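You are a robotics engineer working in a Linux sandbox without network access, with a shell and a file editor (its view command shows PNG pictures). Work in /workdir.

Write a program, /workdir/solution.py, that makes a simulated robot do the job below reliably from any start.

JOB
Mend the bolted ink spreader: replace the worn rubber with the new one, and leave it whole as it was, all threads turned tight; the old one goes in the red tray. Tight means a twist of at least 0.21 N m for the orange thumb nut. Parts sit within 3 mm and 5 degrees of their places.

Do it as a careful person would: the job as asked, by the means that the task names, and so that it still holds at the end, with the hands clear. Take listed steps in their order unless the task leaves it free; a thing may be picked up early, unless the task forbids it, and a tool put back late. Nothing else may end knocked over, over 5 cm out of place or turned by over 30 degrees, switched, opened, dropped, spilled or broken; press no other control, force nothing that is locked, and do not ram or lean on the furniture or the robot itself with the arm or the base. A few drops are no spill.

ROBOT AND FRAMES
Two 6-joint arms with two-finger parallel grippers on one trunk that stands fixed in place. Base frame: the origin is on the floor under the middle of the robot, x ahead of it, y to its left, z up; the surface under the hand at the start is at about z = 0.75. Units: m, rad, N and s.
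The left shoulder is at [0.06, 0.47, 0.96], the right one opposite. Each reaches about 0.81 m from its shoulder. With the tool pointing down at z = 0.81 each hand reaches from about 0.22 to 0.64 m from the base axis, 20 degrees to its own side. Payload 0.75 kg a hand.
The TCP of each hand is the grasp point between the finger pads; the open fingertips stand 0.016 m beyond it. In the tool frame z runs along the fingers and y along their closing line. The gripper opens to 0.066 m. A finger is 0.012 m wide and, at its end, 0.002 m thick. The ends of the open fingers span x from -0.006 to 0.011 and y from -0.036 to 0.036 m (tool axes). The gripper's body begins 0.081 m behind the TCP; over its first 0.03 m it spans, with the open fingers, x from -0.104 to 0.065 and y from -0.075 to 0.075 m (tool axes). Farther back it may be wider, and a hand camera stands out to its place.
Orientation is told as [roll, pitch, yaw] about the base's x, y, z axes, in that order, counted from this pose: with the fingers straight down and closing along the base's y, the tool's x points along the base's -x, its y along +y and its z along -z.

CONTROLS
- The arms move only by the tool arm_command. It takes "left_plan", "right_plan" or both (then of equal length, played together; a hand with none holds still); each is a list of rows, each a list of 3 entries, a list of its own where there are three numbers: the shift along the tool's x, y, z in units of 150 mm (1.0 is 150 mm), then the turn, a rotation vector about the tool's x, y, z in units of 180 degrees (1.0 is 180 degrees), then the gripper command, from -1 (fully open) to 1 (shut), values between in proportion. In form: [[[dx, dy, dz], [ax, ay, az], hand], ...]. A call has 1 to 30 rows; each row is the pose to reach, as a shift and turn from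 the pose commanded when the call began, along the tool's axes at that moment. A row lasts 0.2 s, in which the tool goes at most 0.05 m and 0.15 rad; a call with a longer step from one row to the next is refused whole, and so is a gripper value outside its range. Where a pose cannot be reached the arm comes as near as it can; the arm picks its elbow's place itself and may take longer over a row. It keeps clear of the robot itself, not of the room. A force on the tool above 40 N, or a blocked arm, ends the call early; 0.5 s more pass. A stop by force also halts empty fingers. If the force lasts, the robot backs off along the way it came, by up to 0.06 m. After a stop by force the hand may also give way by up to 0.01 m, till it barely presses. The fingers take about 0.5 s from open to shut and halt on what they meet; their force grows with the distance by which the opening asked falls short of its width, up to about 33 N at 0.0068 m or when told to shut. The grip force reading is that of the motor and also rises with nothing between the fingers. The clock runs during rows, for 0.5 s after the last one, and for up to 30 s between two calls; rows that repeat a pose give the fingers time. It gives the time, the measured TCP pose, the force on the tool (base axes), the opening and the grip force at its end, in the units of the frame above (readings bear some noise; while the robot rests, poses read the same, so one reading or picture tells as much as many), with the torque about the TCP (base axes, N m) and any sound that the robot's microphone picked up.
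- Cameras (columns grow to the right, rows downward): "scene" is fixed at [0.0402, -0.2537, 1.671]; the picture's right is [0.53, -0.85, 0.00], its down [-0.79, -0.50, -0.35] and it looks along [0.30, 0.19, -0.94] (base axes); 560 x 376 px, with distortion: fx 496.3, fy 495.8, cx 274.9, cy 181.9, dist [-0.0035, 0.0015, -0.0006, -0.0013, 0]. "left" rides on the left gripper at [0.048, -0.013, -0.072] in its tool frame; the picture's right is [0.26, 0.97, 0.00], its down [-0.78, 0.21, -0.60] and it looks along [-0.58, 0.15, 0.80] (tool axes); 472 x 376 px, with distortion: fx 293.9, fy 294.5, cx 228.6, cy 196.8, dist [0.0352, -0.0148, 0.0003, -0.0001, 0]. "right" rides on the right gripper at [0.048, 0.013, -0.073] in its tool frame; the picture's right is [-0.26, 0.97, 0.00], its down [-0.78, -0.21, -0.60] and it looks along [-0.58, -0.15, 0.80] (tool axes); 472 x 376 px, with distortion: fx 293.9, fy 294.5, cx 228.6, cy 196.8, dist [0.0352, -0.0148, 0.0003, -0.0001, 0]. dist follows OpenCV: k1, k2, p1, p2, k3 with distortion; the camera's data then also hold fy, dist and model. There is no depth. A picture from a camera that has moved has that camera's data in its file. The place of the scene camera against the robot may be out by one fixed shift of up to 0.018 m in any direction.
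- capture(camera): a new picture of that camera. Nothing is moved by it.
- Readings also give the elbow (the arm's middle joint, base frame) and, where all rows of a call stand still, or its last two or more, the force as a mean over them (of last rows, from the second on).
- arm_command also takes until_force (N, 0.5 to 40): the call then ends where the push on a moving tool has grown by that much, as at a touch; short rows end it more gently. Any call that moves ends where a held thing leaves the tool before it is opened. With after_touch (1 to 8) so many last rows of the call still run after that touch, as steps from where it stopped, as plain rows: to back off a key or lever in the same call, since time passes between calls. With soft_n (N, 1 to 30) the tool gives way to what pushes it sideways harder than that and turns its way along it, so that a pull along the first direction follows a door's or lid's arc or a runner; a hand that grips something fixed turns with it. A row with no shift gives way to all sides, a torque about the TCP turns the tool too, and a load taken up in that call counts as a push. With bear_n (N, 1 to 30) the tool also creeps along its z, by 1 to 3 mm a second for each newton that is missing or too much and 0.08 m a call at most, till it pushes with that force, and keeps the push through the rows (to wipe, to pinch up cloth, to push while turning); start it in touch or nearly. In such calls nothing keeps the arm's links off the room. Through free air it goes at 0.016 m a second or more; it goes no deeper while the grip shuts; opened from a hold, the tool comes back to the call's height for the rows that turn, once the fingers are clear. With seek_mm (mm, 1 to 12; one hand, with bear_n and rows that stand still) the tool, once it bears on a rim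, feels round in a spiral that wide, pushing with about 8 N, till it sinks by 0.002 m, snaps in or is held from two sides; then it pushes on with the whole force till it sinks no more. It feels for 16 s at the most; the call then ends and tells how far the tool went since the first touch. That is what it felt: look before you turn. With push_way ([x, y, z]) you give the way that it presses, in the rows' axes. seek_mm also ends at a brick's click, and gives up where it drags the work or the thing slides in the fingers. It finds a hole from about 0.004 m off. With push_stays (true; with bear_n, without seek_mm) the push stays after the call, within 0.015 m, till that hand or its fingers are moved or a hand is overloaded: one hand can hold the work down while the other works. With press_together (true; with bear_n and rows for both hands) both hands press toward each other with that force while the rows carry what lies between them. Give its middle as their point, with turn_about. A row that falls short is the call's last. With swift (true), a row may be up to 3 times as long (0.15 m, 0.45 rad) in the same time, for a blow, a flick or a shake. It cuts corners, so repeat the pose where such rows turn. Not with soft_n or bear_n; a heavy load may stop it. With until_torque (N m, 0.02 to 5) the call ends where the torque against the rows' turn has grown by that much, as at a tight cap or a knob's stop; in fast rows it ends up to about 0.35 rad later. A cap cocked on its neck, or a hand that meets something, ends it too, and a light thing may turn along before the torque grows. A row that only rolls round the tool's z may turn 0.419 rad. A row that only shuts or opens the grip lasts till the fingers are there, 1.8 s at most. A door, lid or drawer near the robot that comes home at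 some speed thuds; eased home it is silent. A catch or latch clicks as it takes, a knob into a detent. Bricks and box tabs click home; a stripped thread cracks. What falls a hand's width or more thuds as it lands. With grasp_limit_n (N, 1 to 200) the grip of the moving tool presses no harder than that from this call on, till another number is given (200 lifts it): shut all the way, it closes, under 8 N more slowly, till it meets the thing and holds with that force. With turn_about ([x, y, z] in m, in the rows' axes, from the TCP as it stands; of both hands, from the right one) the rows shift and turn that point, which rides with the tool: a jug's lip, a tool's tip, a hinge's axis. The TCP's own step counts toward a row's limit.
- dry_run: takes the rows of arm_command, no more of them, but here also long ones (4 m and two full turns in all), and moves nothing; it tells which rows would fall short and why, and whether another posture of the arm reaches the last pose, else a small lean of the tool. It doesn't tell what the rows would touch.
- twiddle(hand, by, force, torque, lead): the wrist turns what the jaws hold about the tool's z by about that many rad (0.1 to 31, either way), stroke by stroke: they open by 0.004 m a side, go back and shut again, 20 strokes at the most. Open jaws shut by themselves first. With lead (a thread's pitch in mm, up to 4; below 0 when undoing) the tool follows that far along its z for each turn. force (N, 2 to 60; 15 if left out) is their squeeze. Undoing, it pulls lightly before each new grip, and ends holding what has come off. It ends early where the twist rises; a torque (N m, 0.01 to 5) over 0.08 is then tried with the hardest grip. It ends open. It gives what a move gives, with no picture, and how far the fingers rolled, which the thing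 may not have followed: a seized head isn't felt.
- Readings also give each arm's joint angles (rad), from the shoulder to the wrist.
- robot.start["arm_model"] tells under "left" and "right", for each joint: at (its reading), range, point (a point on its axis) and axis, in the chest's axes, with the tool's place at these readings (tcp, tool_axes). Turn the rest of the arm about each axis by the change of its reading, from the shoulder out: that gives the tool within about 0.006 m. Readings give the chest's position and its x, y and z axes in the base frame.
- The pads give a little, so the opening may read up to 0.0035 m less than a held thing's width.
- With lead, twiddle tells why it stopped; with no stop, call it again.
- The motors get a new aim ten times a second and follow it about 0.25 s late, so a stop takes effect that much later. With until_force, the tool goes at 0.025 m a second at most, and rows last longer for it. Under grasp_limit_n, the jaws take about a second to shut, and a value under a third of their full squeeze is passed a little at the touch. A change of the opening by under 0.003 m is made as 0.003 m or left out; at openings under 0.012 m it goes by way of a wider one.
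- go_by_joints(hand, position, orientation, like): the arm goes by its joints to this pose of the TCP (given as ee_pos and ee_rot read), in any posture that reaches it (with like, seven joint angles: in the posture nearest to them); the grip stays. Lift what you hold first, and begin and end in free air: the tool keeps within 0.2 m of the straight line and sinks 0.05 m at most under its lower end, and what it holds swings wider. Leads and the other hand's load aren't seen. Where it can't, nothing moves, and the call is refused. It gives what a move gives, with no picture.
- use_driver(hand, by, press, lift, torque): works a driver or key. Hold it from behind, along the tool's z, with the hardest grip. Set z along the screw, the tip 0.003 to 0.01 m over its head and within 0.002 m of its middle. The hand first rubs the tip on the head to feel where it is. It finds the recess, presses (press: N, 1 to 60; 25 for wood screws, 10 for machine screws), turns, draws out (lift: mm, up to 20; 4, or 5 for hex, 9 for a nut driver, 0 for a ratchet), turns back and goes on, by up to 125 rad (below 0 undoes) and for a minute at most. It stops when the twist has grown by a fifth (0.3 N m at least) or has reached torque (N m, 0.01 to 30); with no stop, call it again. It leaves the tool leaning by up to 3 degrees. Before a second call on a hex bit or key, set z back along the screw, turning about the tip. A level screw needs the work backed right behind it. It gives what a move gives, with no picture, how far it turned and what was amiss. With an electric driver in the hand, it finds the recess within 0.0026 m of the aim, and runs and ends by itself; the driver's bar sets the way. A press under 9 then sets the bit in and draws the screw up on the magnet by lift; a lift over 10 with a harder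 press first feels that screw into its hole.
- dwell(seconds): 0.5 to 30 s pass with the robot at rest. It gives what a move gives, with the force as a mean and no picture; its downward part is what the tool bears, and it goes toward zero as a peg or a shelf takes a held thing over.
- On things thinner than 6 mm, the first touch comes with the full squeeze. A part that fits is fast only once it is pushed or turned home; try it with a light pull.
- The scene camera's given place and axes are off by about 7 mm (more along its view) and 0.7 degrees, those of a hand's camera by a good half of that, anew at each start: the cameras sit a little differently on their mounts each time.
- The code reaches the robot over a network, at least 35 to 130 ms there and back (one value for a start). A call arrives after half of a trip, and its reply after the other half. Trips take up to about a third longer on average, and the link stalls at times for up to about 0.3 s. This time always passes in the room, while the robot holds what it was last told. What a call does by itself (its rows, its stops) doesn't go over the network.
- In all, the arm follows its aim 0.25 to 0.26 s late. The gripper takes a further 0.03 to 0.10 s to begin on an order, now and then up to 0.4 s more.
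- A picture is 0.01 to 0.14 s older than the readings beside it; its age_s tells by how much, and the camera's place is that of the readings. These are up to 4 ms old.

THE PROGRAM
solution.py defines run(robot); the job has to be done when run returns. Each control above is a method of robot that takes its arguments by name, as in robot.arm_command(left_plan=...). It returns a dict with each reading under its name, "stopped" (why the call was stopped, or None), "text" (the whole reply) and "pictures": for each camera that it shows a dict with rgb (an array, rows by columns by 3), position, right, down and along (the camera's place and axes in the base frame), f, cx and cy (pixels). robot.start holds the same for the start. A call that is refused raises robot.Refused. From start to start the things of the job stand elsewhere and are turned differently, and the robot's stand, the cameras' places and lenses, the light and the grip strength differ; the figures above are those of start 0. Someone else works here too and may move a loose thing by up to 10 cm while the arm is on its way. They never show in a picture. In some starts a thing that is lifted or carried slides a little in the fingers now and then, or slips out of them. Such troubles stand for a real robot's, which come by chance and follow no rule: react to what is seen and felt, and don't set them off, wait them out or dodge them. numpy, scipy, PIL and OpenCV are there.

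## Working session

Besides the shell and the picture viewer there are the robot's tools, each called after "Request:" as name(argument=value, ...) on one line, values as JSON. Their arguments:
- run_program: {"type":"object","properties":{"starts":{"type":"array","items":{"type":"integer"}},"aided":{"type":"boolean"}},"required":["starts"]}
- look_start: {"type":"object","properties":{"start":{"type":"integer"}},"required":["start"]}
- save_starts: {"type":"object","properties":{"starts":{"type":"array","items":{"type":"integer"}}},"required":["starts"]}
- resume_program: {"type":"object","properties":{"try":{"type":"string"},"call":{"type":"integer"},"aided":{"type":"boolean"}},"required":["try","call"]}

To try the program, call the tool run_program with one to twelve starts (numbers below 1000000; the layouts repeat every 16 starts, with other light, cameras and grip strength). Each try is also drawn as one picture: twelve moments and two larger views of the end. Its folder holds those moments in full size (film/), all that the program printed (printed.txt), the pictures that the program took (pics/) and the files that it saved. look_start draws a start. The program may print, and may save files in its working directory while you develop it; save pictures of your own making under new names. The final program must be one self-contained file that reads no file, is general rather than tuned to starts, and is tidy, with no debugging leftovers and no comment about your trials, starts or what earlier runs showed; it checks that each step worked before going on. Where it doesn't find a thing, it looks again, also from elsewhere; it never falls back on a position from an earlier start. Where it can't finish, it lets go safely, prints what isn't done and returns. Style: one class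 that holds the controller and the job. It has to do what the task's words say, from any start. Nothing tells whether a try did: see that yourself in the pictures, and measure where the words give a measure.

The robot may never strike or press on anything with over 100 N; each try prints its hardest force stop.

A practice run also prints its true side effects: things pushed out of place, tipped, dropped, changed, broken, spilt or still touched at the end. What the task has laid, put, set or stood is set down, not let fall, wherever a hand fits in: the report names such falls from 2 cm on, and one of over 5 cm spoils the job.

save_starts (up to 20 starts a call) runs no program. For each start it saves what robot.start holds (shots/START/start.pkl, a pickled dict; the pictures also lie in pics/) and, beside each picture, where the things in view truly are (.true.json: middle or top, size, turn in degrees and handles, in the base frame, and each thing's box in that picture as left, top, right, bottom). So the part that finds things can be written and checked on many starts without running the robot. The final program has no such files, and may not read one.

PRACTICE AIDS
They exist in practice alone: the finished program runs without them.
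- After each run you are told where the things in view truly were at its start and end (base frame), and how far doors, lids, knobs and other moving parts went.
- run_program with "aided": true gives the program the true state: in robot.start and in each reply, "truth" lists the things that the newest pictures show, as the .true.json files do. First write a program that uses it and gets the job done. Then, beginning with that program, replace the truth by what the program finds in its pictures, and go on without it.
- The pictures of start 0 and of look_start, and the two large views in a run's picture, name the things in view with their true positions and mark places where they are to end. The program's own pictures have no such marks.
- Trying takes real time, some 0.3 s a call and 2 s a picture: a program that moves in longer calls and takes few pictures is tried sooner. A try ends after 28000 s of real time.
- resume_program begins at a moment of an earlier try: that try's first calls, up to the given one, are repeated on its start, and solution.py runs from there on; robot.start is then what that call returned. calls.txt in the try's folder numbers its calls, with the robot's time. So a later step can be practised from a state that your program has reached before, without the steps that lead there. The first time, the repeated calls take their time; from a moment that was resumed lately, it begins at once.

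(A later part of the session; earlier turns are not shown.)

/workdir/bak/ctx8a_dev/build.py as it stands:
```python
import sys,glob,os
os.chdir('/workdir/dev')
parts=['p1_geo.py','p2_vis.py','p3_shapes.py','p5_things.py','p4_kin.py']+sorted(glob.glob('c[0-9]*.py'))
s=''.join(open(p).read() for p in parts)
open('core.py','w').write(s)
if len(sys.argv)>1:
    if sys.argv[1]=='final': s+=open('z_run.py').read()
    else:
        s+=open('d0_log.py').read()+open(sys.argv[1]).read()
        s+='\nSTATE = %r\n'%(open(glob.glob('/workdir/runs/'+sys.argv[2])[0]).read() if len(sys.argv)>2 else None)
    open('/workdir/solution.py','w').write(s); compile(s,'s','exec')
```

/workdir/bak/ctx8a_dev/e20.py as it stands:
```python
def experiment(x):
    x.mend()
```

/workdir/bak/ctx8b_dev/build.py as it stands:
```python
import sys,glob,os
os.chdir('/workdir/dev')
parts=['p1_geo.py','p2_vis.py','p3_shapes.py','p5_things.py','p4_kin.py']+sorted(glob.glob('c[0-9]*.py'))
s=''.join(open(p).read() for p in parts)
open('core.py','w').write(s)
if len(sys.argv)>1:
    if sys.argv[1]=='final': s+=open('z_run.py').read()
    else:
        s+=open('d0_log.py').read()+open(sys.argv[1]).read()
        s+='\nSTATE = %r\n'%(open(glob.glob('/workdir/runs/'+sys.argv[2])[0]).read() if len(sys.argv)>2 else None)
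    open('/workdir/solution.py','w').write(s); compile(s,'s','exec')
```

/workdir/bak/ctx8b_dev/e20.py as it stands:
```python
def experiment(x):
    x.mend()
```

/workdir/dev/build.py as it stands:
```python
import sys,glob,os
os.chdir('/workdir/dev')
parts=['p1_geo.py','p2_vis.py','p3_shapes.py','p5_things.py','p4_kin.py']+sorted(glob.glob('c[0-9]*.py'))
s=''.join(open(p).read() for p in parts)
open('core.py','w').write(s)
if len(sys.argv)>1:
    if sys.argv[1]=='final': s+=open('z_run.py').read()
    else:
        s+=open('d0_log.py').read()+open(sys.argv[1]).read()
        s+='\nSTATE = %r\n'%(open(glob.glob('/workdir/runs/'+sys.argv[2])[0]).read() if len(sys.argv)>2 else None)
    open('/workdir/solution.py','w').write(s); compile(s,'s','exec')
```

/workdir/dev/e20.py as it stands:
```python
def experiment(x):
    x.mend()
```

Request:
run_program(starts=[132,133,134,135,136,137,138,139,140,141,142,143])

```text
start 132: the program ran to its end; ended at 598 s after 316 calls; force stops 0; side effects: none; picture: runs/034_start132/film.png
truly, at the start (base frame, m): new rubber middle [0.337, 0.268, 0.769], turned -141.0 degrees; clamp bar middle [0.405, -0.01, 0.789], turned -90.0 degrees; orange thumb nut middle [0.405, -0.01, 0.802], turned -90.0 degrees; worn rubber middle [0.394, -0.01, 0.779], turned -90.0 degrees; red tray top [0.369, -0.204, 0.754], turned -87.0 degrees; spares board middle [0.38, 0.27, 0.758], turned -87.0 degrees; red tray middle [0.369, -0.204, 0.764], turned -87.0 degrees; spreader handle middle [0.436, -0.01, 0.783], turned -90.0 degrees; spreader jig middle [0.425, -0.01, 0.762], turned -90.0 degrees; foam offcut middle [0.635, 0.244, 0.752], its own corners [[0.558, 0.325, 0.752], [0.545, 0.182, 0.752], [0.709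, 0.187, 0.752], [0.726, 0.284, 0.752]], 100% lying open; spreader leaflet middle [0.615, -0.044, 0.883], turned -88.0 degrees; flowered cloth middle [0.643, 0.311, 0.753], its own corners [[0.535, 0.425, 0.753], [0.525, 0.222, 0.751], [0.739, 0.28, 0.756], [0.715, 0.372, 0.752]], 100% lying open; cloth scrap middle [0.526, 0.408, 0.751], its own corners [[0.499, 0.454, 0.751], [0.504, 0.391, 0.751], [0.543, 0.364, 0.751], [0.563, 0.424, 0.751]], 100% lying open; rubber band middle [0.458, -0.431, 0.751], turned -90.0 degrees
truly, at the end (base frame, m): new rubber middle [0.395, -0.01, 0.779], turned -91.0 degrees; clamp bar middle [0.405, -0.01, 0.789], turned -91.0 degrees; orange thumb nut middle [0.405, -0.01, 0.802], turned -83.0 degrees; worn rubber middle [0.368, -0.205, 0.758], turned -177.0 degrees; red tray top [0.369, -0.204, 0.754], turned -87.0 degrees; cardboard sheet middle [0.375, -0.59, 0.752], turned -90.0 degrees; rubber band middle [0.458, -0.431, 0.751], turned -90.0 degrees; masking tape wad middle [0.432, -0.565, 0.758], turned -115.0 degrees; spares board middle [0.38, 0.27, 0.758], turned -87.0 degrees; rubber band middle [0.48, -0.505, 0.754], turned -90.0 degrees; rubber band middle [0.482, -0.501, 0.752], turned -90.0 degrees; rubber band middle [0.489, -0.5, 0.755], turned -90.0 degrees; rubber band middle [0.488, -0.499, 0.751], turned -90.0 degrees; cloth scrap middle [0.526, 0.408, 0.751], its own corners [[0.499, 0.454, 0.751], [0.504, 0.391, 0.751], [0.543, 0.364, 0.751], [0.563, 0.424, 0.751]], 100% lying open; cord offcut middle [0.511, -0.432, 0.752]; bottle cap middle [0.554, -0.603, 0.89], turned -162.0 degrees
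The spreader is mended and the worn rubber lies in the red tray.

start 133: the program ran to its end; ended at 611 s after 320 calls; force stops 0; side effects: none; picture: runs/034_start133/film.png
truly, at the start (base frame, m): new rubber middle [0.456, 0.138, 0.768], turned 10.0 degrees; clamp bar middle [0.405, -0.11, 0.789], turned -90.0 degrees; orange thumb nut middle [0.405, -0.11, 0.802], turned -90.0 degrees; worn rubber middle [0.394, -0.11, 0.779], turned -90.0 degrees; red tray top [0.401, -0.307, 0.754], turned -98.0 degrees; spares board middle [0.391, 0.188, 0.758], turned -87.0 degrees; spreader handle middle [0.436, -0.11, 0.783], turned -90.0 degrees; spreader jig middle [0.425, -0.11, 0.762], turned -90.0 degrees; red tray middle [0.401, -0.307, 0.764], turned -98.0 degrees; jar lid middle [0.564, -0.576, 0.813], turned -90.0 degrees; rubber band middle [0.458, -0.531, 0.751], turned -90.0 degrees; cord offcut middle [0.511, -0.532, 0.752]; pigment jar middle [0.564, -0.576, 0.784], turned -90.0 degrees; rubber band middle [0.489, -0.6, 0.755], turned -90.0 degrees; rubber band middle [0.488, -0.599, 0.751], turned -90.0 degrees; rubber band middle [0.482, -0.601, 0.752], turned -90.0 degrees
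truly, at the end (base frame, m): new rubber middle [0.394, -0.11, 0.779], turned -91.0 degrees; clamp bar middle [0.405, -0.11, 0.789], turned -91.0 degrees; worn rubber middle [0.401, -0.308, 0.758], turned -8.0 degrees; red tray top [0.401, -0.307, 0.754], turned -98.0 degrees; red tray middle [0.401, -0.307, 0.764], turned -98.0 degrees; rubber band middle [0.458, -0.531, 0.751], turned -90.0 degrees; rubber band middle [0.48, -0.605, 0.754], turned -90.0 degrees; spares board middle [0.391, 0.188, 0.758], turned -87.0 degrees; rubber band middle [0.482, -0.601, 0.752], turned -90.0 degrees; cloth scrap middle [0.526, 0.308, 0.751], its own corners [[0.499, 0.354, 0.751], [0.504, 0.291, 0.751], [0.543, 0.264, 0.751], [0.563, 0.324, 0.751]], 100% lying open; rubber band middle [0.489, -0.6, 0.755], turned -90.0 degrees; rubber band middle [0.488, -0.599, 0.751], turned -90.0 degrees; jar lid middle [0.564, -0.576, 0.813], turned -90.0 degrees; masking tape wad middle [0.432, -0.665, 0.758], turned -115.0 degrees; cardboard sheet middle [0.375, -0.69, 0.752], turned -90.0 degrees; cardboard disc middle [0.483, -0.66, 0.751], turned -90.0 degrees
Mishap: the thumb nut has moved
The spreader is mended and the worn rubber lies in the red tray.

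start 134: the program ran to its end; ended at 551 s after 309 calls; force stops 0; side effects: none; picture: runs/034_start134/film.png
truly, at the start (base frame, m): new rubber middle [0.343, 0.328, 0.771], turned -124.0 degrees; clamp bar middle [0.355, 0.04, 0.789], turned -90.0 degrees; orange thumb nut middle [0.355, 0.04, 0.802], turned -90.0 degrees; worn rubber middle [0.344, 0.04, 0.779], turned -90.0 degrees; red tray top [0.33, -0.185, 0.754], turned -81.0 degrees; red tray middle [0.33, -0.185, 0.764], turned -81.0 degrees; spreader handle middle [0.386, 0.04, 0.783], turned -90.0 degrees; spreader jig middle [0.375, 0.04, 0.762], turned -90.0 degrees; spreader leaflet middle [0.585, 0.01, 0.883], turned -90.0 degrees; spares board middle [0.352, 0.289, 0.758], turned -88.0 degrees; rubber band middle [0.409, -0.381, 0.751], turned -90.0 degrees; cord offcut middle [0.461, -0.382, 0.752]; jar lid middle [0.514, -0.426, 0.813], turned -90.0 degrees; pigment jar middle [0.514, -0.426, 0.784], turned -90.0 degrees; rubber band middle [0.439, -0.45, 0.755], turned -90.0 degrees; rubber band middle [0.438, -0.449, 0.751], turned -90.0 degrees
truly, at the end (base frame, m): new rubber middle [0.345, 0.04, 0.779], turned -91.0 degrees; clamp bar middle [0.356, 0.04, 0.789], turned -91.0 degrees; orange thumb nut middle [0.355, 0.041, 0.802], turned -126.0 degrees; worn rubber middle [0.329, -0.186, 0.758], turned -171.0 degrees; red tray top [0.33, -0.185, 0.754], turned -81.0 degrees; bottle cap middle [0.504, -0.553, 0.89], turned -162.0 degrees; masking tape wad middle [0.382, -0.515, 0.758], turned -115.0 degrees; cardboard sheet middle [0.325, -0.54, 0.752], turned -90.0 degrees; rubber band middle [0.409, -0.381, 0.751], turned -90.0 degrees; rubber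 band middle [0.43, -0.455, 0.754], turned -90.0 degrees; rubber band middle [0.432, -0.451, 0.752], turned -90.0 degrees; rubber band middle [0.439, -0.45, 0.755], turned -90.0 degrees; rubber band middle [0.438, -0.449, 0.751], turned -90.0 degrees; jar lid middle [0.514, -0.426, 0.813], turned -90.0 degrees; cardboard disc middle [0.433, -0.51, 0.751], turned -90.0 degrees; spares board middle [0.352, 0.288, 0.758], turned -88.0 degrees
Mishap: the left arm was stopped: stopped in row 8 (left hand): the held thing left the tool; the commanded pose is now the measured one
The spreader is mended and the worn rubber lies in the red tray.

start 135: the program ran to its end; ended at 2052 s after 774 calls; force stops 0; side effects: none; picture: runs/034_start135/film.png
truly, at the start (base frame, m): new rubber middle [0.396, 0.272, 0.77], turned 68.0 degrees; clamp bar middle [0.455, 0.04, 0.789], turned -90.0 degrees; orange thumb nut middle [0.455, 0.04, 0.802], turned -90.0 degrees; worn rubber middle [0.444, 0.04, 0.779], turned -90.0 degrees; red tray top [0.436, -0.19, 0.754], turned -72.0 degrees; red tray middle [0.436, -0.19, 0.764], turned -72.0 degrees; spreader handle middle [0.486, 0.04, 0.783], turned -90.0 degrees; spreader jig middle [0.475, 0.04, 0.762], turned -90.0 degrees; spares board middle [0.436, 0.278, 0.758], turned -91.0 degrees; spreader leaflet middle [0.685, 0.01, 0.883], turned -90.0 degrees
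truly, at the end (base frame, m): new rubber middle [0.445, 0.039, 0.779], turned -90.0 degrees; clamp bar middle [0.457, 0.038, 0.789], turned -90.0 degrees; orange thumb nut middle [0.482, 0.041, 0.79], turned -106.0 degrees; worn rubber middle [0.396, -0.16, 0.758], turned -151.0 degrees; red tray top [0.397, -0.159, 0.754], turned -61.0 degrees; cardboard sheet middle [0.425, -0.54, 0.752], turned -90.0 degrees; masking tape wad middle [0.482, -0.515, 0.758], turned -115.0 degrees; spares board middle [0.436, 0.278, 0.758], turned -91.0 degrees; rubber band middle [0.508, -0.381, 0.751], turned -90.0 degrees; rubber band middle [0.53, -0.455, 0.754], turned -90.0 degrees; rubber band middle [0.532, -0.451, 0.752], turned -90.0 degrees; rubber band middle [0.539, -0.45, 0.755], turned -90.0 degrees; rubber band middle [0.538, -0.449, 0.751], turned -90.0 degrees; cardboard disc middle [0.533, -0.51, 0.751], turned -90.0 degrees; cord offcut middle [0.561, -0.382, 0.752]; jar lid middle [0.614, -0.426, 0.813], turned -90.0 degrees
Mishap: the left arm was stopped: stopped in row 15 (left hand): the held thing left the tool; the commanded pose is now the measured one
Mishap: the clamp bar does not get down to its place on the spreader
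Mishap: the thumb nut is not where it was
Mishap: the thumb nut is not where it was
Mishap: the thumb nut is nowhere to be seen
Mishap: the thumb nut is not where it was
Mishap: the thumb nut is not where it was
Mishap: the thumb nut is not where it was
Mishap: the thumb nut is nowhere to be seen
Mishap: the thumb nut is nowhere to be seen
Mishap: the thumb nut is nowhere to be seen
Mishap: the thumb nut is nowhere to be seen
Mishap: the thumb nut is nowhere to be seen
Mishap: the thumb nut is nowhere to be seen
Not done: screw the thumb nut on tight; check the whole spreader

start 136: the program ran to its end; ended at 586 s after 311 calls; force stops 0; side effects: none; picture: runs/034_start136/film.png
truly, at the start (base frame, m): new rubber middle [0.323, 0.341, 0.771], turned 98.0 degrees; clamp bar middle [0.405, 0.04, 0.789], turned -90.0 degrees; orange thumb nut middle [0.405, 0.04, 0.802], turned -90.0 degrees; worn rubber middle [0.394, 0.04, 0.779], turned -90.0 degrees; red tray top [0.37, -0.206, 0.754], turned -83.0 degrees; spreader handle middle [0.436, 0.04, 0.783], turned -90.0 degrees; spreader jig middle [0.425, 0.04, 0.762], turned -90.0 degrees; red tray middle [0.37, -0.206, 0.764], turned -83.0 degrees; spares board middle [0.405, 0.306, 0.758], turned -91.0 degrees; spreader leaflet middle [0.635, 0.01, 0.883], turned -90.0 degrees; foam offcut middle [0.635, 0.294, 0.752], its own corners [[0.558, 0.375, 0.752], [0.545, 0.232, 0.752], [0.709, 0.237, 0.752], [0.726, 0.334, 0.752]], 100% lying open; rubber band middle [0.459, -0.381, 0.751], turned -90.0 degrees; cloth scrap middle [0.526, 0.458, 0.751], its own corners [[0.499, 0.504, 0.751], [0.504, 0.441, 0.751], [0.543, 0.414, 0.751], [0.563, 0.474, 0.751]], 100% lying open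; flowered cloth middle [0.643, 0.362, 0.753], its own corners [[0.535, 0.475, 0.753], [0.525, 0.272, 0.751], [0.739, 0.33, 0.756], [0.715, 0.422, 0.752]], 100% lying open
truly, at the end (base frame, m): new rubber middle [0.394, 0.04, 0.779], turned -91.0 degrees; clamp bar middle [0.405, 0.04, 0.789], turned -91.0 degrees; orange thumb nut middle [0.405, 0.041, 0.802], turned -106.0 degrees; worn rubber middle [0.369, -0.206, 0.758], turned -173.0 degrees; red tray top [0.37, -0.206, 0.754], turned -83.0 degrees; cardboard sheet middle [0.375, -0.54, 0.752], turned -90.0 degrees; masking tape wad middle [0.432, -0.515, 0.758], turned -115.0 degrees; spares board middle [0.405, 0.306, 0.758], turned -91.0 degrees; rubber band middle [0.459, -0.381, 0.751], turned -90.0 degrees; bottle cap middle [0.554, -0.553, 0.89], turned -162.0 degrees; rubber band middle [0.48, -0.455, 0.754], turned -90.0 degrees; rubber band middle [0.482, -0.451, 0.752], turned -90.0 degrees; rubber band middle [0.489, -0.45, 0.755], turned -90.0 degrees; rubber band middle [0.488, -0.449, 0.751], turned -90.0 degrees; cardboard disc middle [0.483, -0.51, 0.751], turned -90.0 degrees; jar lid middle [0.564, -0.426, 0.813], turned -90.0 degrees
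The spreader is mended and the worn rubber lies in the red tray.

start 137: the program ran to its end; ended at 566 s after 320 calls; force stops 0; side effects: none; picture: runs/034_start137/film.png
truly, at the start (base frame, m): new rubber middle [0.424, 0.117, 0.77], turned -163.0 degrees; clamp bar middle [0.405, -0.11, 0.789], turned -90.0 degrees; orange thumb nut middle [0.405, -0.11, 0.802], turned -90.0 degrees; worn rubber middle [0.394, -0.11, 0.779], turned -90.0 degrees; red tray top [0.376, -0.343, 0.754], turned -102.0 degrees; spares board middle [0.375, 0.127, 0.758], turned -91.0 degrees; spreader handle middle [0.436, -0.11, 0.783], turned -90.0 degrees; spreader jig middle [0.425, -0.11, 0.762], turned -90.0 degrees; red tray middle [0.376, -0.343, 0.764], turned -102.0 degrees; spreader leaflet middle [0.626, -0.146, 0.883], turned -89.0 degrees
truly, at the end (base frame, m): new rubber middle [0.395, -0.111, 0.779], turned -91.0 degrees; clamp bar middle [0.405, -0.11, 0.789], turned -90.0 degrees; orange thumb nut middle [0.405, -0.11, 0.802], turned -95.0 degrees; worn rubber middle [0.375, -0.342, 0.758], turned -13.0 degrees; red tray top [0.376, -0.343, 0.754], turned -102.0 degrees; red tray middle [0.376, -0.343, 0.764], turned -102.0 degrees; rubber band middle [0.458, -0.531, 0.751], turned -90.0 degrees; cord offcut middle [0.511, -0.532, 0.752]; rubber band middle [0.48, -0.605, 0.754], turned -90.0 degrees; rubber band middle [0.482, -0.601, 0.752], turned -90.0 degrees; rubber band middle [0.489, -0.6, 0.755], turned -90.0 degrees; rubber band middle [0.488, -0.599, 0.751], turned -90.0 degrees; jar lid middle [0.564, -0.576, 0.813], turned -90.0 degrees; masking tape wad middle [0.432, -0.665, 0.758], turned -115.0 degrees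; cardboard sheet middle [0.375, -0.69, 0.752], turned -90.0 degrees; pigment jar middle [0.564, -0.576, 0.784], turned -90.0 degrees
The spreader is mended and the worn rubber lies in the red tray.

start 138: the program ran to its end; ended at 607 s after 319 calls; force stops 0; side effects: none; picture: runs/034_start138/film.png
truly, at the start (base frame, m): new rubber middle [0.483, 0.18, 0.771], turned 169.0 degrees; clamp bar middle [0.455, -0.16, 0.789], turned -90.0 degrees; orange thumb nut middle [0.455, -0.16, 0.802], turned -90.0 degrees; worn rubber middle [0.444, -0.16, 0.779], turned -90.0 degrees; red tray top [0.435, -0.389, 0.754], turned -89.0 degrees; spares board middle [0.457, 0.102, 0.758], turned -91.0 degrees; spreader handle middle [0.486, -0.16, 0.783], turned -90.0 degrees; spreader jig middle [0.475, -0.16, 0.762], turned -90.0 degrees; cloth scrap middle [0.576, 0.258, 0.751], its own corners [[0.549, 0.304, 0.751], [0.554, 0.241, 0.751], [0.593, 0.214, 0.751], [0.613, 0.274, 0.751]], 100% lying open; foam offcut middle [0.685, 0.094, 0.752], its own corners [[0.608, 0.175, 0.752], [0.595, 0.032, 0.752], [0.759, 0.037, 0.752], [0.776, 0.134, 0.752]], 100% lying open; flowered cloth middle [0.693, 0.161, 0.753], its own corners [[0.585, 0.275, 0.753], [0.575, 0.072, 0.751], [0.789, 0.13, 0.756], [0.765, 0.222, 0.752]], 100% lying open; red tray middle [0.435, -0.389, 0.764], turned -89.0 degrees; spreader leaflet middle [0.685, -0.19, 0.883], turned -90.0 degrees
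truly, at the end (base frame, m): new rubber middle [0.444, -0.159, 0.779], turned -91.0 degrees; clamp bar middle [0.455, -0.16, 0.789], turned -91.0 degrees; orange thumb nut middle [0.455, -0.16, 0.802], turned -84.0 degrees; worn rubber middle [0.434, -0.392, 0.758], turned -179.0 degrees; red tray top [0.436, -0.394, 0.754], turned -89.0 degrees; red tray middle [0.436, -0.394, 0.764], turned -89.0 degrees; rubber band middle [0.508, -0.581, 0.751], turned -90.0 degrees; cord offcut middle [0.561, -0.582, 0.752]; rubber band middle [0.53, -0.655, 0.754], turned -90.0 degrees; rubber band middle [0.532, -0.651, 0.752], turned -90.0 degrees; rubber band middle [0.539, -0.65, 0.755], turned -90.0 degrees; rubber band middle [0.538, -0.649, 0.751], turned -90.0 degrees; jar lid middle [0.614, -0.626, 0.813], turned -90.0 degrees; cardboard sheet middle [0.425, -0.74, 0.752], turned -90.0 degrees; spreader handle middle [0.486, -0.16, 0.783], turned -91.0 degrees; spreader jig middle [0.475, -0.16, 0.762], turned -90.0 degrees
The spreader is mended and the worn rubber lies in the red tray.

start 139: the program ran to its end; ended at 625 s after 321 calls; force stops 0; side effects: none; picture: runs/034_start139/film.png
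truly, at the start (base frame, m): new rubber middle [0.5, 0.145, 0.77], turned 110.0 degrees; clamp bar middle [0.455, -0.06, 0.789], turned -90.0 degrees; orange thumb nut middle [0.455, -0.06, 0.802], turned -90.0 degrees; worn rubber middle [0.444, -0.06, 0.779], turned -90.0 degrees; red tray top [0.461, -0.309, 0.754], turned -92.0 degrees; red tray middle [0.461, -0.309, 0.764], turned -92.0 degrees; spares board middle [0.44, 0.198, 0.758], turned -99.0 degrees; spreader handle middle [0.486, -0.06, 0.783], turned -90.0 degrees; spreader jig middle [0.475, -0.06, 0.762], turned -90.0 degrees; spreader leaflet middle [0.685, -0.09, 0.883], turned -90.0 degrees; rubber band middle [0.508, -0.481, 0.751], turned -90.0 degrees; cord offcut middle [0.561, -0.482, 0.752]; jar lid middle [0.614, -0.526, 0.813], turned -90.0 degrees; foam offcut middle [0.685, 0.194, 0.752], its own corners [[0.608, 0.275, 0.752], [0.595, 0.132, 0.752], [0.759, 0.137, 0.752], [0.776, 0.234, 0.752]], 100% lying open; pigment jar middle [0.614, -0.526, 0.784], turned -90.0 degrees; rubber band middle [0.539, -0.55, 0.755], turned -90.0 degrees
truly, at the end (base frame, m): new rubber middle [0.445, -0.059, 0.779], turned -91.0 degrees; clamp bar middle [0.455, -0.059, 0.789], turned -90.0 degrees; orange thumb nut middle [0.455, -0.059, 0.802], turned -84.0 degrees; worn rubber middle [0.463, -0.307, 0.758], turned -2.0 degrees; red tray top [0.461, -0.309, 0.754], turned -92.0 degrees; red tray middle [0.461, -0.309, 0.764], turned -92.0 degrees; rubber band middle [0.508, -0.481, 0.751], turned -90.0 degrees; cardboard sheet middle [0.425, -0.64, 0.752], turned -90.0 degrees; masking tape wad middle [0.482, -0.615, 0.758], turned -115.0 degrees; spares board middle [0.44, 0.198, 0.758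], turned -99.0 degrees; cord offcut middle [0.561, -0.482, 0.752]; cloth scrap middle [0.576, 0.358, 0.751], its own corners [[0.549, 0.404, 0.751], [0.554, 0.341, 0.751], [0.593, 0.314, 0.751], [0.613, 0.374, 0.751]], 100% lying open; cardboard disc middle [0.533, -0.61, 0.751], turned -90.0 degrees; pigment jar middle [0.614, -0.526, 0.784], turned -90.0 degrees; rubber band middle [0.536, -0.663, 0.752], turned -90.0 degrees; rubber band middle [0.545, -0.667, 0.751], turned -90.0 degrees
The spreader is mended and the worn rubber lies in the red tray.

start 140: the program ran to its end; ended at 578 s after 306 calls; force stops 0; side effects: none; picture: runs/034_start140/film.png
truly, at the start (base frame, m): new rubber middle [0.334, 0.3, 0.769], turned -63.0 degrees; clamp bar middle [0.355, -0.06, 0.789], turned -90.0 degrees; orange thumb nut middle [0.355, -0.06, 0.802], turned -90.0 degrees; worn rubber middle [0.344, -0.06, 0.779], turned -90.0 degrees; red tray top [0.315, -0.275, 0.754], turned -88.0 degrees; spares board middle [0.356, 0.199, 0.758], turned -94.0 degrees; spreader handle middle [0.386, -0.06, 0.783], turned -90.0 degrees; spreader jig middle [0.375, -0.06, 0.762], turned -90.0 degrees; red tray middle [0.315, -0.275, 0.764], turned -88.0 degrees; spreader leaflet middle [0.585, -0.09, 0.883], turned -90.0 degrees; foam offcut middle [0.585, 0.194, 0.752], its own corners [[0.508, 0.275, 0.752], [0.495, 0.132, 0.752], [0.659, 0.137, 0.752], [0.676, 0.234, 0.752]], 100% lying open; flowered cloth middle [0.593, 0.262, 0.753], its own corners [[0.485, 0.375, 0.753], [0.475, 0.172, 0.751], [0.689, 0.23, 0.756], [0.665, 0.322, 0.752]], 100% lying open; cloth scrap middle [0.476, 0.358, 0.751], its own corners [[0.449, 0.404,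 0.751], [0.454, 0.341, 0.751], [0.493, 0.314, 0.751], [0.513, 0.374, 0.751]], 100% lying open
truly, at the end (base frame, m): new rubber middle [0.344, -0.061, 0.779], turned -91.0 degrees; clamp bar middle [0.355, -0.061, 0.789], turned -90.0 degrees; orange thumb nut middle [0.355, -0.06, 0.802], turned -145.0 degrees; worn rubber middle [0.315, -0.275, 0.758], turned -178.0 degrees; red tray top [0.315, -0.275, 0.754], turned -88.0 degrees; rubber band middle [0.408, -0.481, 0.751], turned -90.0 degrees; red tray middle [0.315, -0.275, 0.764], turned -88.0 degrees; cord offcut middle [0.461, -0.482, 0.752]; rubber band middle [0.43, -0.555, 0.754], turned -90.0 degrees; rubber band middle [0.432, -0.551, 0.752], turned -90.0 degrees; rubber band middle [0.439, -0.55, 0.755], turned -90.0 degrees; rubber band middle [0.438, -0.549, 0.751], turned -90.0 degrees; masking tape wad middle [0.382, -0.615, 0.758], turned -115.0 degrees; cloth scrap middle [0.476, 0.358, 0.751], its own corners [[0.449, 0.404, 0.751], [0.454, 0.341, 0.751], [0.493, 0.314, 0.751], [0.513, 0.374, 0.751]], 100% lying open; cardboard sheet middle [0.325, -0.64, 0.752], turned -90.0 degrees; cardboard disc middle [0.433, -0.61, 0.751], turned -90.0 degrees
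The spreader is mended and the worn rubber lies in the red tray.

start 141: the program ran to its end; ended at 558 s after 301 calls; force stops 0; side effects: none; picture: runs/034_start141/film.png
truly, at the start (base frame, m): new rubber middle [0.388, 0.134, 0.763], turned -21.0 degrees; clamp bar middle [0.405, -0.16, 0.789], turned -90.0 degrees; orange thumb nut middle [0.405, -0.16, 0.802], turned -90.0 degrees; worn rubber middle [0.394, -0.16, 0.779], turned -90.0 degrees; red tray top [0.372, -0.39, 0.754], turned -87.0 degrees; spares board middle [0.39, 0.103, 0.758], turned -94.0 degrees; red tray middle [0.372, -0.39, 0.764], turned -87.0 degrees; spreader handle middle [0.436, -0.16, 0.783], turned -90.0 degrees; spreader jig middle [0.425, -0.16, 0.762], turned -90.0 degrees; rubber band middle [0.458, -0.581, 0.751], turned -90.0 degrees; spreader leaflet middle [0.618, -0.211, 0.883], turned -90.0 degrees; cord offcut middle [0.511, -0.582, 0.752]; jar lid middle [0.564, -0.626, 0.813], turned -90.0 degrees; cloth scrap middle [0.526, 0.258, 0.751], its own corners [[0.499, 0.304, 0.751], [0.504, 0.241, 0.751], [0.543, 0.214, 0.751], [0.563, 0.274, 0.751]], 100% lying open; foam offcut middle [0.635, 0.094, 0.752], its own corners [[0.558, 0.175, 0.752], [0.545, 0.032, 0.752], [0.709, 0.037, 0.752], [0.726, 0.134, 0.752]], 100% lying open; pigment jar middle [0.564, -0.626, 0.784], turned -90.0 degrees
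truly, at the end (base frame, m): new rubber middle [0.395, -0.16, 0.779], turned -91.0 degrees; clamp bar middle [0.406, -0.161, 0.789], turned -90.0 degrees; orange thumb nut middle [0.405, -0.16, 0.802], turned -83.0 degrees; worn rubber middle [0.372, -0.39, 0.758], turned -177.0 degrees; red tray top [0.373, -0.39, 0.754], turned -87.0 degrees; red tray middle [0.373, -0.39, 0.764], turned -87.0 degrees; rubber band middle [0.458, -0.581, 0.751], turned -90.0 degrees; cord offcut middle [0.511, -0.582, 0.752]; jar lid middle [0.564, -0.626, 0.813], turned -90.0 degrees; rubber band middle [0.48, -0.655, 0.754], turned -90.0 degrees; rubber band middle [0.482, -0.651, 0.752], turned -90.0 degrees; rubber band middle [0.489, -0.65, 0.755], turned -90.0 degrees; rubber band middle [0.488, -0.649, 0.751], turned -90.0 degrees; spreader handle middle [0.436, -0.16, 0.783], turned -91.0 degrees; spreader jig middle [0.425, -0.16, 0.762], turned -90.0 degrees; cloth scrap middle [0.526, 0.258, 0.751], its own corners [[0.499, 0.304, 0.751], [0.504, 0.241, 0.751], [0.543, 0.214, 0.751], [0.563, 0.274, 0.751]], 100% lying open
The spreader is mended and the worn rubber lies in the red tray.

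start 142: the program ran to its end; ended at 538 s after 301 calls; force stops 0; side effects: none; picture: runs/034_start142/film.png
truly, at the start (base frame, m): new rubber middle [0.294, 0.218, 0.765], turned -118.0 degrees; clamp bar middle [0.355, -0.16, 0.789], turned -90.0 degrees; orange thumb nut middle [0.355, -0.16, 0.802], turned -90.0 degrees; worn rubber middle [0.344, -0.16, 0.779], turned -90.0 degrees; red tray top [0.337, -0.359, 0.754], turned -92.0 degrees; red tray middle [0.337, -0.359, 0.764], turned -92.0 degrees; spreader handle middle [0.386, -0.16, 0.783], turned -90.0 degrees; spreader jig middle [0.375, -0.16, 0.762], turned -90.0 degrees; spreader leaflet middle [0.57, -0.189, 0.883], turned -89.0 degrees; spares board middle [0.349, 0.087, 0.758], turned -93.0 degrees; rubber band middle [0.408, -0.581, 0.751], turned -90.0 degrees; cord offcut middle [0.461, -0.582, 0.752]; jar lid middle [0.514, -0.626, 0.813], turned -90.0 degrees; cloth scrap middle [0.476, 0.258, 0.751], its own corners [[0.449, 0.304, 0.751], [0.454, 0.241, 0.751], [0.493, 0.214, 0.751], [0.513, 0.274, 0.751]], 100% lying open; foam offcut middle [0.585, 0.094, 0.752], its own corners [[0.508, 0.175, 0.752], [0.495, 0.032, 0.752], [0.659, 0.037, 0.752], [0.676, 0.134, 0.752]], 100% lying open; flowered cloth middle [0.593, 0.162, 0.753], its own corners [[0.485, 0.275, 0.753], [0.475, 0.072, 0.751], [0.689, 0.13, 0.756], [0.665, 0.222, 0.752]], 100% lying open
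truly, at the end (base frame, m): new rubber middle [0.344, -0.16, 0.779], turned -91.0 degrees; clamp bar middle [0.355, -0.16, 0.789], turned -91.0 degrees; orange thumb nut middle [0.355, -0.16, 0.802], turned -81.0 degrees; worn rubber middle [0.337, -0.358, 0.758], turned -2.0 degrees; red tray top [0.338, -0.359, 0.754], turned -92.0 degrees; red tray middle [0.338, -0.359, 0.764], turned -92.0 degrees; rubber band middle [0.408, -0.581, 0.751], turned -90.0 degrees; cord offcut middle [0.461, -0.582, 0.752]; jar lid middle [0.514, -0.626, 0.813], turned -90.0 degrees; rubber band middle [0.43, -0.655, 0.754], turned -90.0 degrees; rubber band middle [0.439, -0.65, 0.755], turned -90.0 degrees; rubber band middle [0.432, -0.651, 0.752], turned -90.0 degrees; rubber band middle [0.438, -0.649, 0.751], turned -90.0 degrees; cloth scrap middle [0.476, 0.258, 0.751], its own corners [[0.449, 0.304, 0.751], [0.454, 0.241, 0.751], [0.493, 0.214, 0.751], [0.513, 0.274, 0.751]], 100% lying open; pigment jar middle [0.514, -0.626, 0.784], turned -90.0 degrees; masking tape wad middle [0.382, -0.715, 0.758], turned -115.0 degrees
The spreader is mended and the worn rubber lies in the red tray.

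start 143: the program ran to its end; ended at 2287 s after 810 calls; force stops 0; side effects: none; picture: runs/034_start143/film.png
truly, at the start (base frame, m): new rubber middle [0.391, 0.273, 0.771], turned -111.0 degrees; clamp bar middle [0.405, -0.01, 0.789], turned -90.0 degrees; orange thumb nut middle [0.405, -0.01, 0.802], turned -90.0 degrees; worn rubber middle [0.394, -0.01, 0.779], turned -90.0 degrees; red tray top [0.389, -0.212, 0.754], turned -89.0 degrees; red tray middle [0.389, -0.212, 0.764], turned -89.0 degrees; spreader handle middle [0.436, -0.01, 0.783], turned -90.0 degrees; spreader jig middle [0.425, -0.01, 0.762], turned -90.0 degrees; spreader leaflet middle [0.635, -0.04, 0.883], turned -90.0 degrees; spares board middle [0.41, 0.25, 0.758], turned -92.0 degrees; rubber band middle [0.458, -0.431, 0.751], turned -90.0 degrees; cord offcut middle [0.511, -0.432, 0.752]; jar lid middle [0.564, -0.476, 0.813], turned -90.0 degrees; pigment jar middle [0.564, -0.476, 0.784], turned -90.0 degrees; rubber band middle [0.489, -0.5, 0.755], turned -90.0 degrees; rubber band middle [0.488, -0.499, 0.751], turned -90.0 degrees
truly, at the end (base frame, m): new rubber middle [0.393, -0.01, 0.779], turned -90.0 degrees; clamp bar middle [0.404, -0.011, 0.789], turned -90.0 degrees; orange thumb nut middle [0.431, 0.02, 0.798], turned -93.0 degrees; worn rubber middle [0.389, -0.212, 0.758], turned -179.0 degrees; rubber band middle [0.458, -0.431, 0.751], turned -90.0 degrees; cardboard sheet middle [0.375, -0.59, 0.752], turned -90.0 degrees; masking tape wad middle [0.432, -0.565, 0.758], turned -115.0 degrees; rubber band middle [0.48, -0.505, 0.754], turned -90.0 degrees; rubber band middle [0.482, -0.501, 0.752], turned -90.0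 degrees; rubber band middle [0.489, -0.5, 0.755], turned -90.0 degrees; rubber band middle [0.488, -0.499, 0.751], turned -90.0 degrees; spares board middle [0.41, 0.25, 0.758], turned -92.0 degrees; cord offcut middle [0.511, -0.432, 0.752]; jar lid middle [0.564, -0.476, 0.813], turned -90.0 degrees; cloth scrap middle [0.526, 0.408, 0.751], its own corners [[0.499, 0.454, 0.751], [0.504, 0.391, 0.751], [0.543, 0.364, 0.751], [0.563, 0.424, 0.751]], 100% lying open; bottle cap middle [0.554, -0.603, 0.89], turned -162.0 degrees
Mishap: the thumb nut is not between the fingers
Mishap: the thumb nut is nowhere to be seen
Mishap: the thumb nut is nowhere to be seen
Mishap: the thumb nut is nowhere to be seen
Mishap: the thumb nut is nowhere to be seen
Mishap: the thumb nut is nowhere to be seen
Mishap: the thumb nut is nowhere to be seen
Mishap: the thumb nut is nowhere to be seen
Mishap: the thumb nut is nowhere to be seen
Mishap: the thumb nut is nowhere to be seen
Mishap: the thumb nut is nowhere to be seen
Mishap: the thumb nut is nowhere to be seen
Not done: screw the thumb nut on tight; check the whole spreader
```

```bash
cd /workdir; for s in 135 143; do ls runs/034_start$s/pics | grep png | sed 's/.png//;s/_left/l/;s/_right/r/' | tr '\n' ' ' | cut -c1-520; echo; done; python3 - <<'E'
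import glob, cv2, numpy as np
for s,a,b in ((135,48,78),(143,40,64)):
    fs=[f for f in sorted(glob.glob(f'runs/034_start{s}/pics/*.png'))][a:b]
    ims=[]
    for f in fs:
        im=cv2.resize(cv2.imread(f),(260,207),interpolation=cv2.INTER_AREA); cv2.putText(im,f.split('/')[-1][:5],(3,12),0,0.45,(0,255,255),1); ims.append(im)
    while len(ims)%6: ims.append(ims[0]*0)
    cv2.imwrite(f'v/all{s}.png',np.vstack([np.hstack(ims[i:i+6]) for i in range(0,len(ims),6)]))
E
```

```text
000l 000r 000_scene 004r 007r 010r 014l 017l 021l 025l 083l 087l 094l 098l 102l 110l 121l 123l 130l 134l 139r 141r 151r 162r 166r 173r 177r 182l 184l 186l 191l 194l 201l 203l 208l 211l 213l 221l 223l 225l 231l 234l 236l 255l 257l 259l 267l 270l 272l 292l 320l 323l 326l 331l 333l 335l 344l 348l 350l 362l 364l 366l 369l 372r 375l 377l 381r 385r 388r 391l 395r 397r 399r 402l 404l 407r 411l 414r 417l 419l 424r 428l 431r 435r 438r 442l 445r 447r 449r 453l 455l 458r 462r 466l 469r 474r 478l 481r 485r 495r 497r 500l 512r 

000l 000r 000_scene 004r 010l 013l 017l 021r 024r 028r 032r 087r 090r 098r 100r 104r 109r 119r 122r 129r 133r 135r 139r 150r 163r 167r 173r 175r 179l 182r 186l 191l 194l 197l 217l 222r 226l 235l 238l 240l 264l 269r 271r 276r 279r 281r 300r 303r 326r 328r 331l 336r 339r 341r 344r 347l 350r 354l 357r 359r 365l 369r 372l 375r 380r 382r 385l 389r 393r 395r 397r 400l 404r 407l 410r 412r 418l 422r 425l 428r 432r 435r 438l 441r 443r 445r 447r 452l 455r 458l 461r 463r 469l 473r 476l 479r 483r 486r 489l 492r 494r 496r 498r 
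```

View /workdir/v/all135.png

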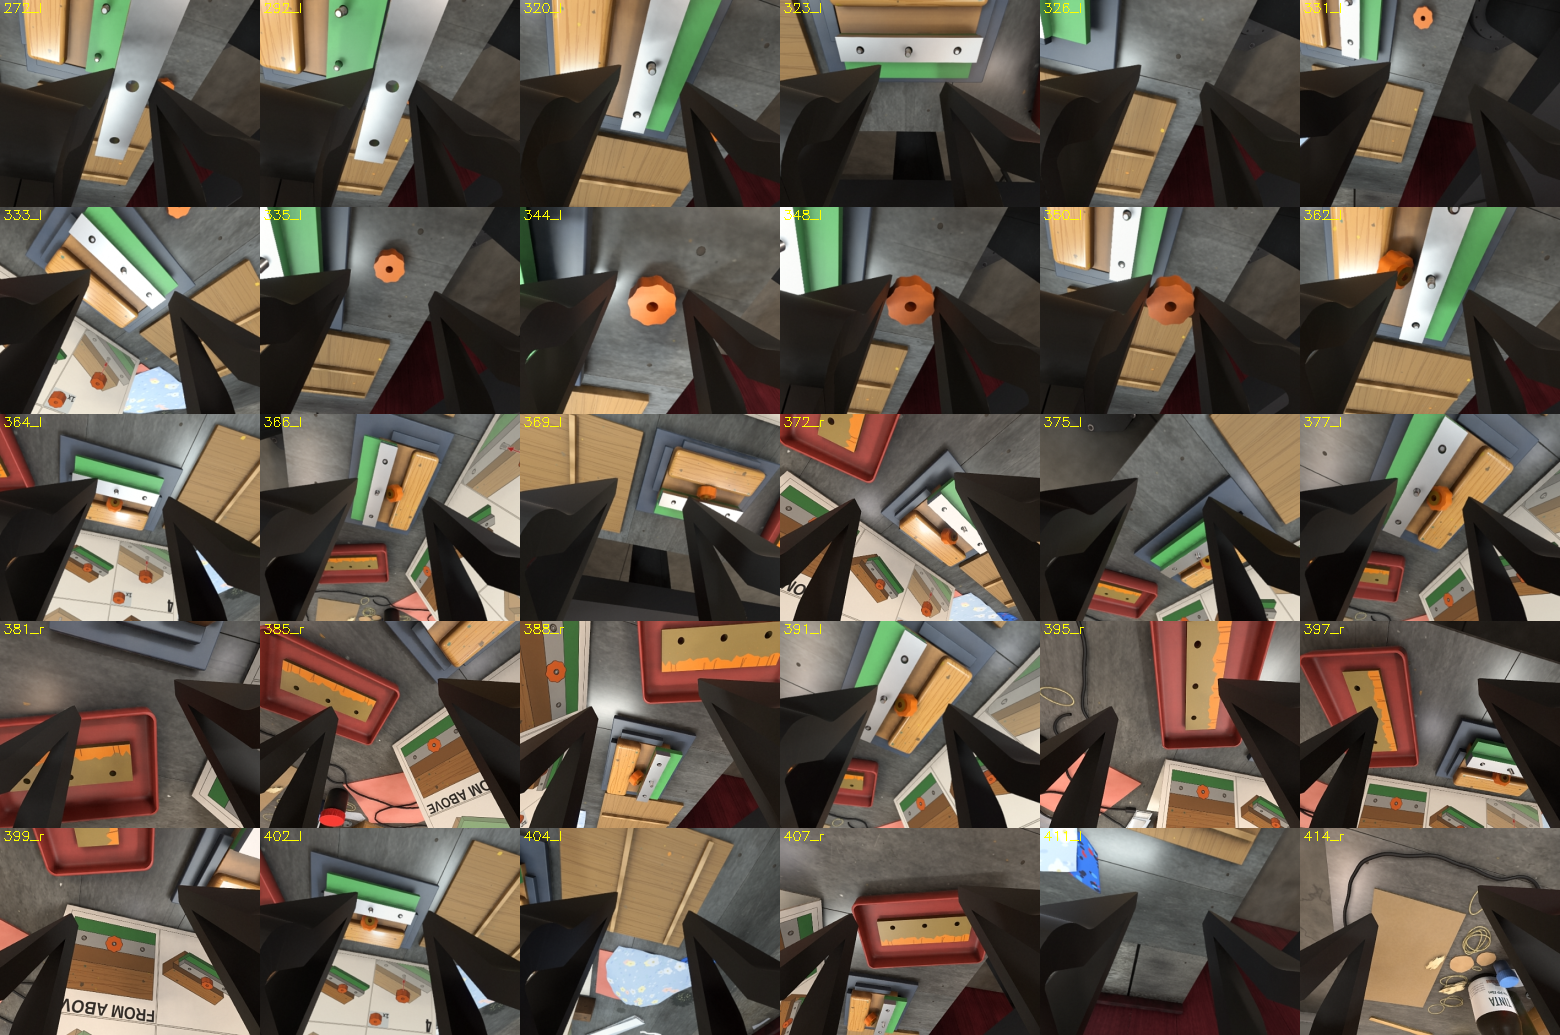

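View /workdir/v/all143.png

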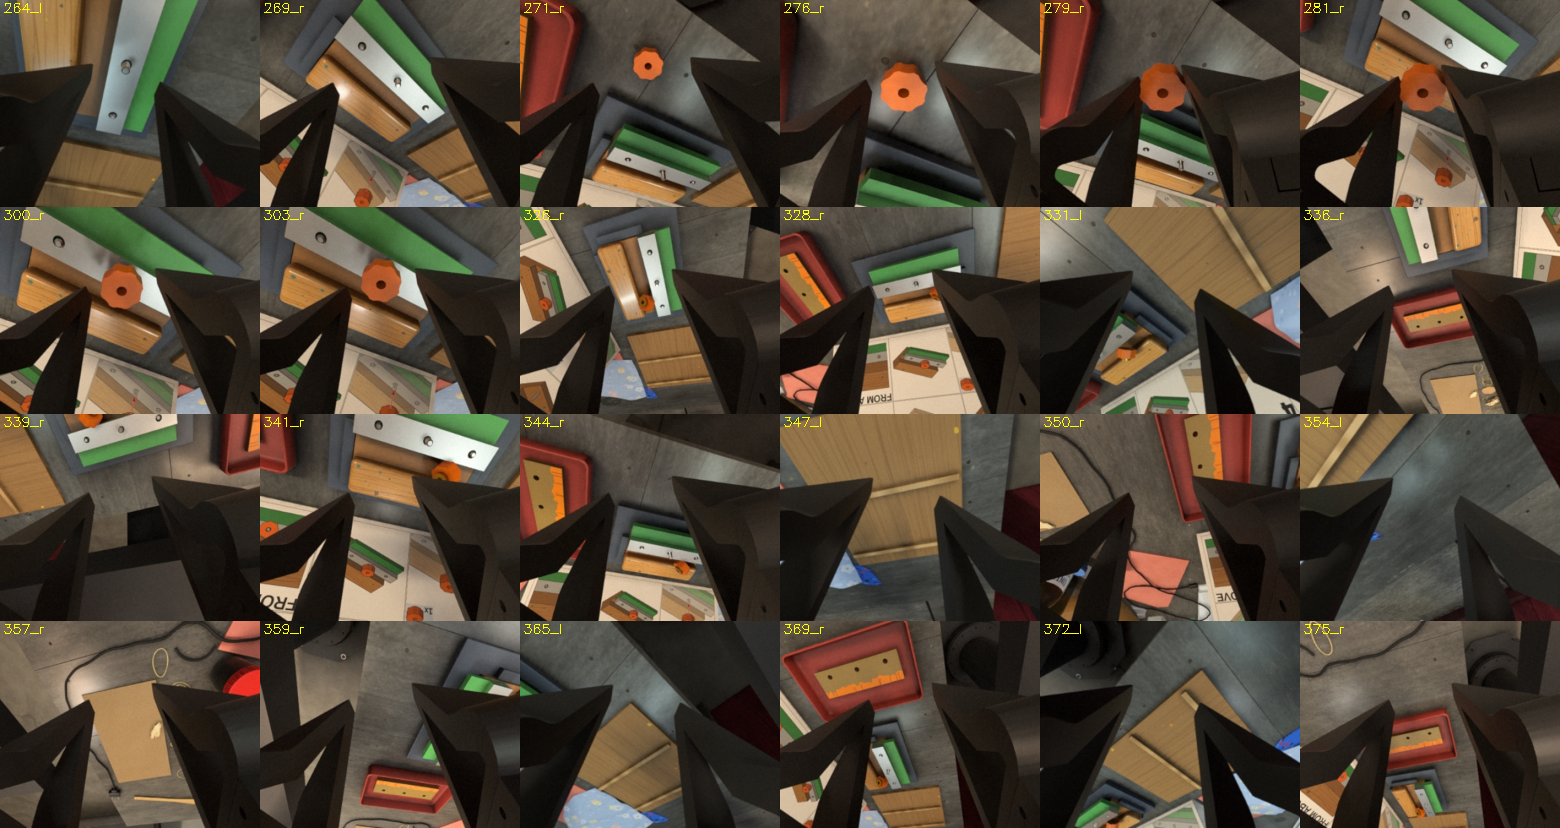

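```bash
cd /workdir; grep -n capture runs/034_start135/calls.txt | sed -n 52,57p | tr '\n' ';'; echo; awk '$1>=300 && $1<=326' runs/034_start135/calls.txt | tr '\n' ';'; echo; echo; grep -n capture runs/034_start143/calls.txt | sed -n 42,47p | tr '\n' ';'; echo; awk '$1>=243 && $1<=292' runs/034_start143/calls.txt | sed 's/ s arm_command//' | tr '\n' ';'; python3 - <<'E'
import cv2, numpy as np
fs=['135/pics/350_left','135/pics/362_left','143/pics/281_right','143/pics/300_right','143/pics/303_right','143/pics/341_right']
ims=[cv2.imread(f'/workdir/runs/034_start{f}.png') for f in fs]
cv2.imwrite('/workdir/v/a.png',np.vstack([np.hstack(ims[:3]),np.hstack(ims[3:])]))
E
```

```text
290:290 573.8 s capture;292:292 577.8 s capture;301:301 590.1 s capture;304:304 595.7 s capture;306:306 597.7 s capture;318:318 615.0 s capture;
300 590.1 s arm_command;301 590.1 s capture;302 592.5 s arm_command;303 595.6 s arm_command;304 595.7 s capture;305 597.6 s arm_command;306 597.7 s capture;307 600.3 s arm_command;308 601.8 s arm_command;309 603.2 s arm_command;310 604.6 s arm_command;311 606.0 s arm_command;312 607.4 s arm_command;313 608.9 s arm_command;314 610.8 s arm_command;315 612.2 s arm_command;316 613.6 s arm_command;317 615.0 s arm_command;318 615.0 s capture;319 619.3 s arm_command;320 619.4 s capture;321 626.2 s arm_command;322 626.3 s capture;323 633.1 s arm_command;324 633.1 s capture;325 641.1 s arm_command;326 644.9 s arm_command;

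242:242 493.8 s capture;244:244 496.1 s capture;262:262 520.5 s capture;265:265 523.2 s capture;286:286 562.0 s capture;288:288 569.2 s capture;
243 496.1;244 496.1 s capture;245 498.5;246 499.8;247 501.3;248 502.6;249 504.0;250 505.4;251 506.8;252 508.1;253 509.5;254 510.9;255 512.2;256 513.6;257 515.0;258 516.3;259 517.7;260 519.0;261 520.4;262 520.5 s capture;263 521.8;264 523.1;265 523.2 s capture;266 524.5;267 526.7;268 528.5;269 529.9;270 531.2;271 532.6;272 534.0;273 535.9;274 537.3;275 541.2;276 542.5;277 545.9;278 547.3;279 548.6;280 550.0;281 553.0;282 554.1;283 555.5;284 557.1;285 562.0;286 562.0 s capture;287 569.2;288 569.2 s capture;289 577.2;290 580.6;291 580.6 s capture;292 585.5;
```

View /workdir/v/a.png

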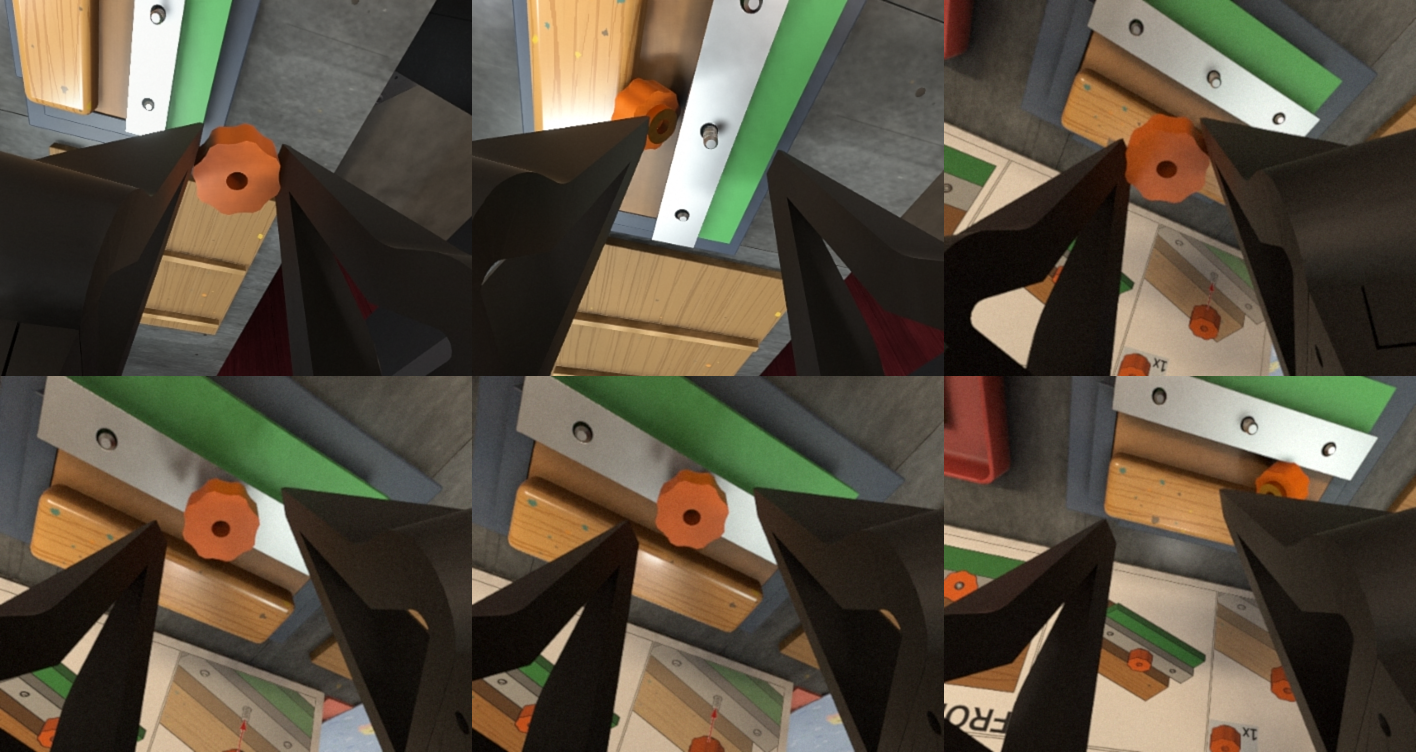

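```bash
cd /workdir/dev; python3 build.py e20.py
```

```text
(no output)
```

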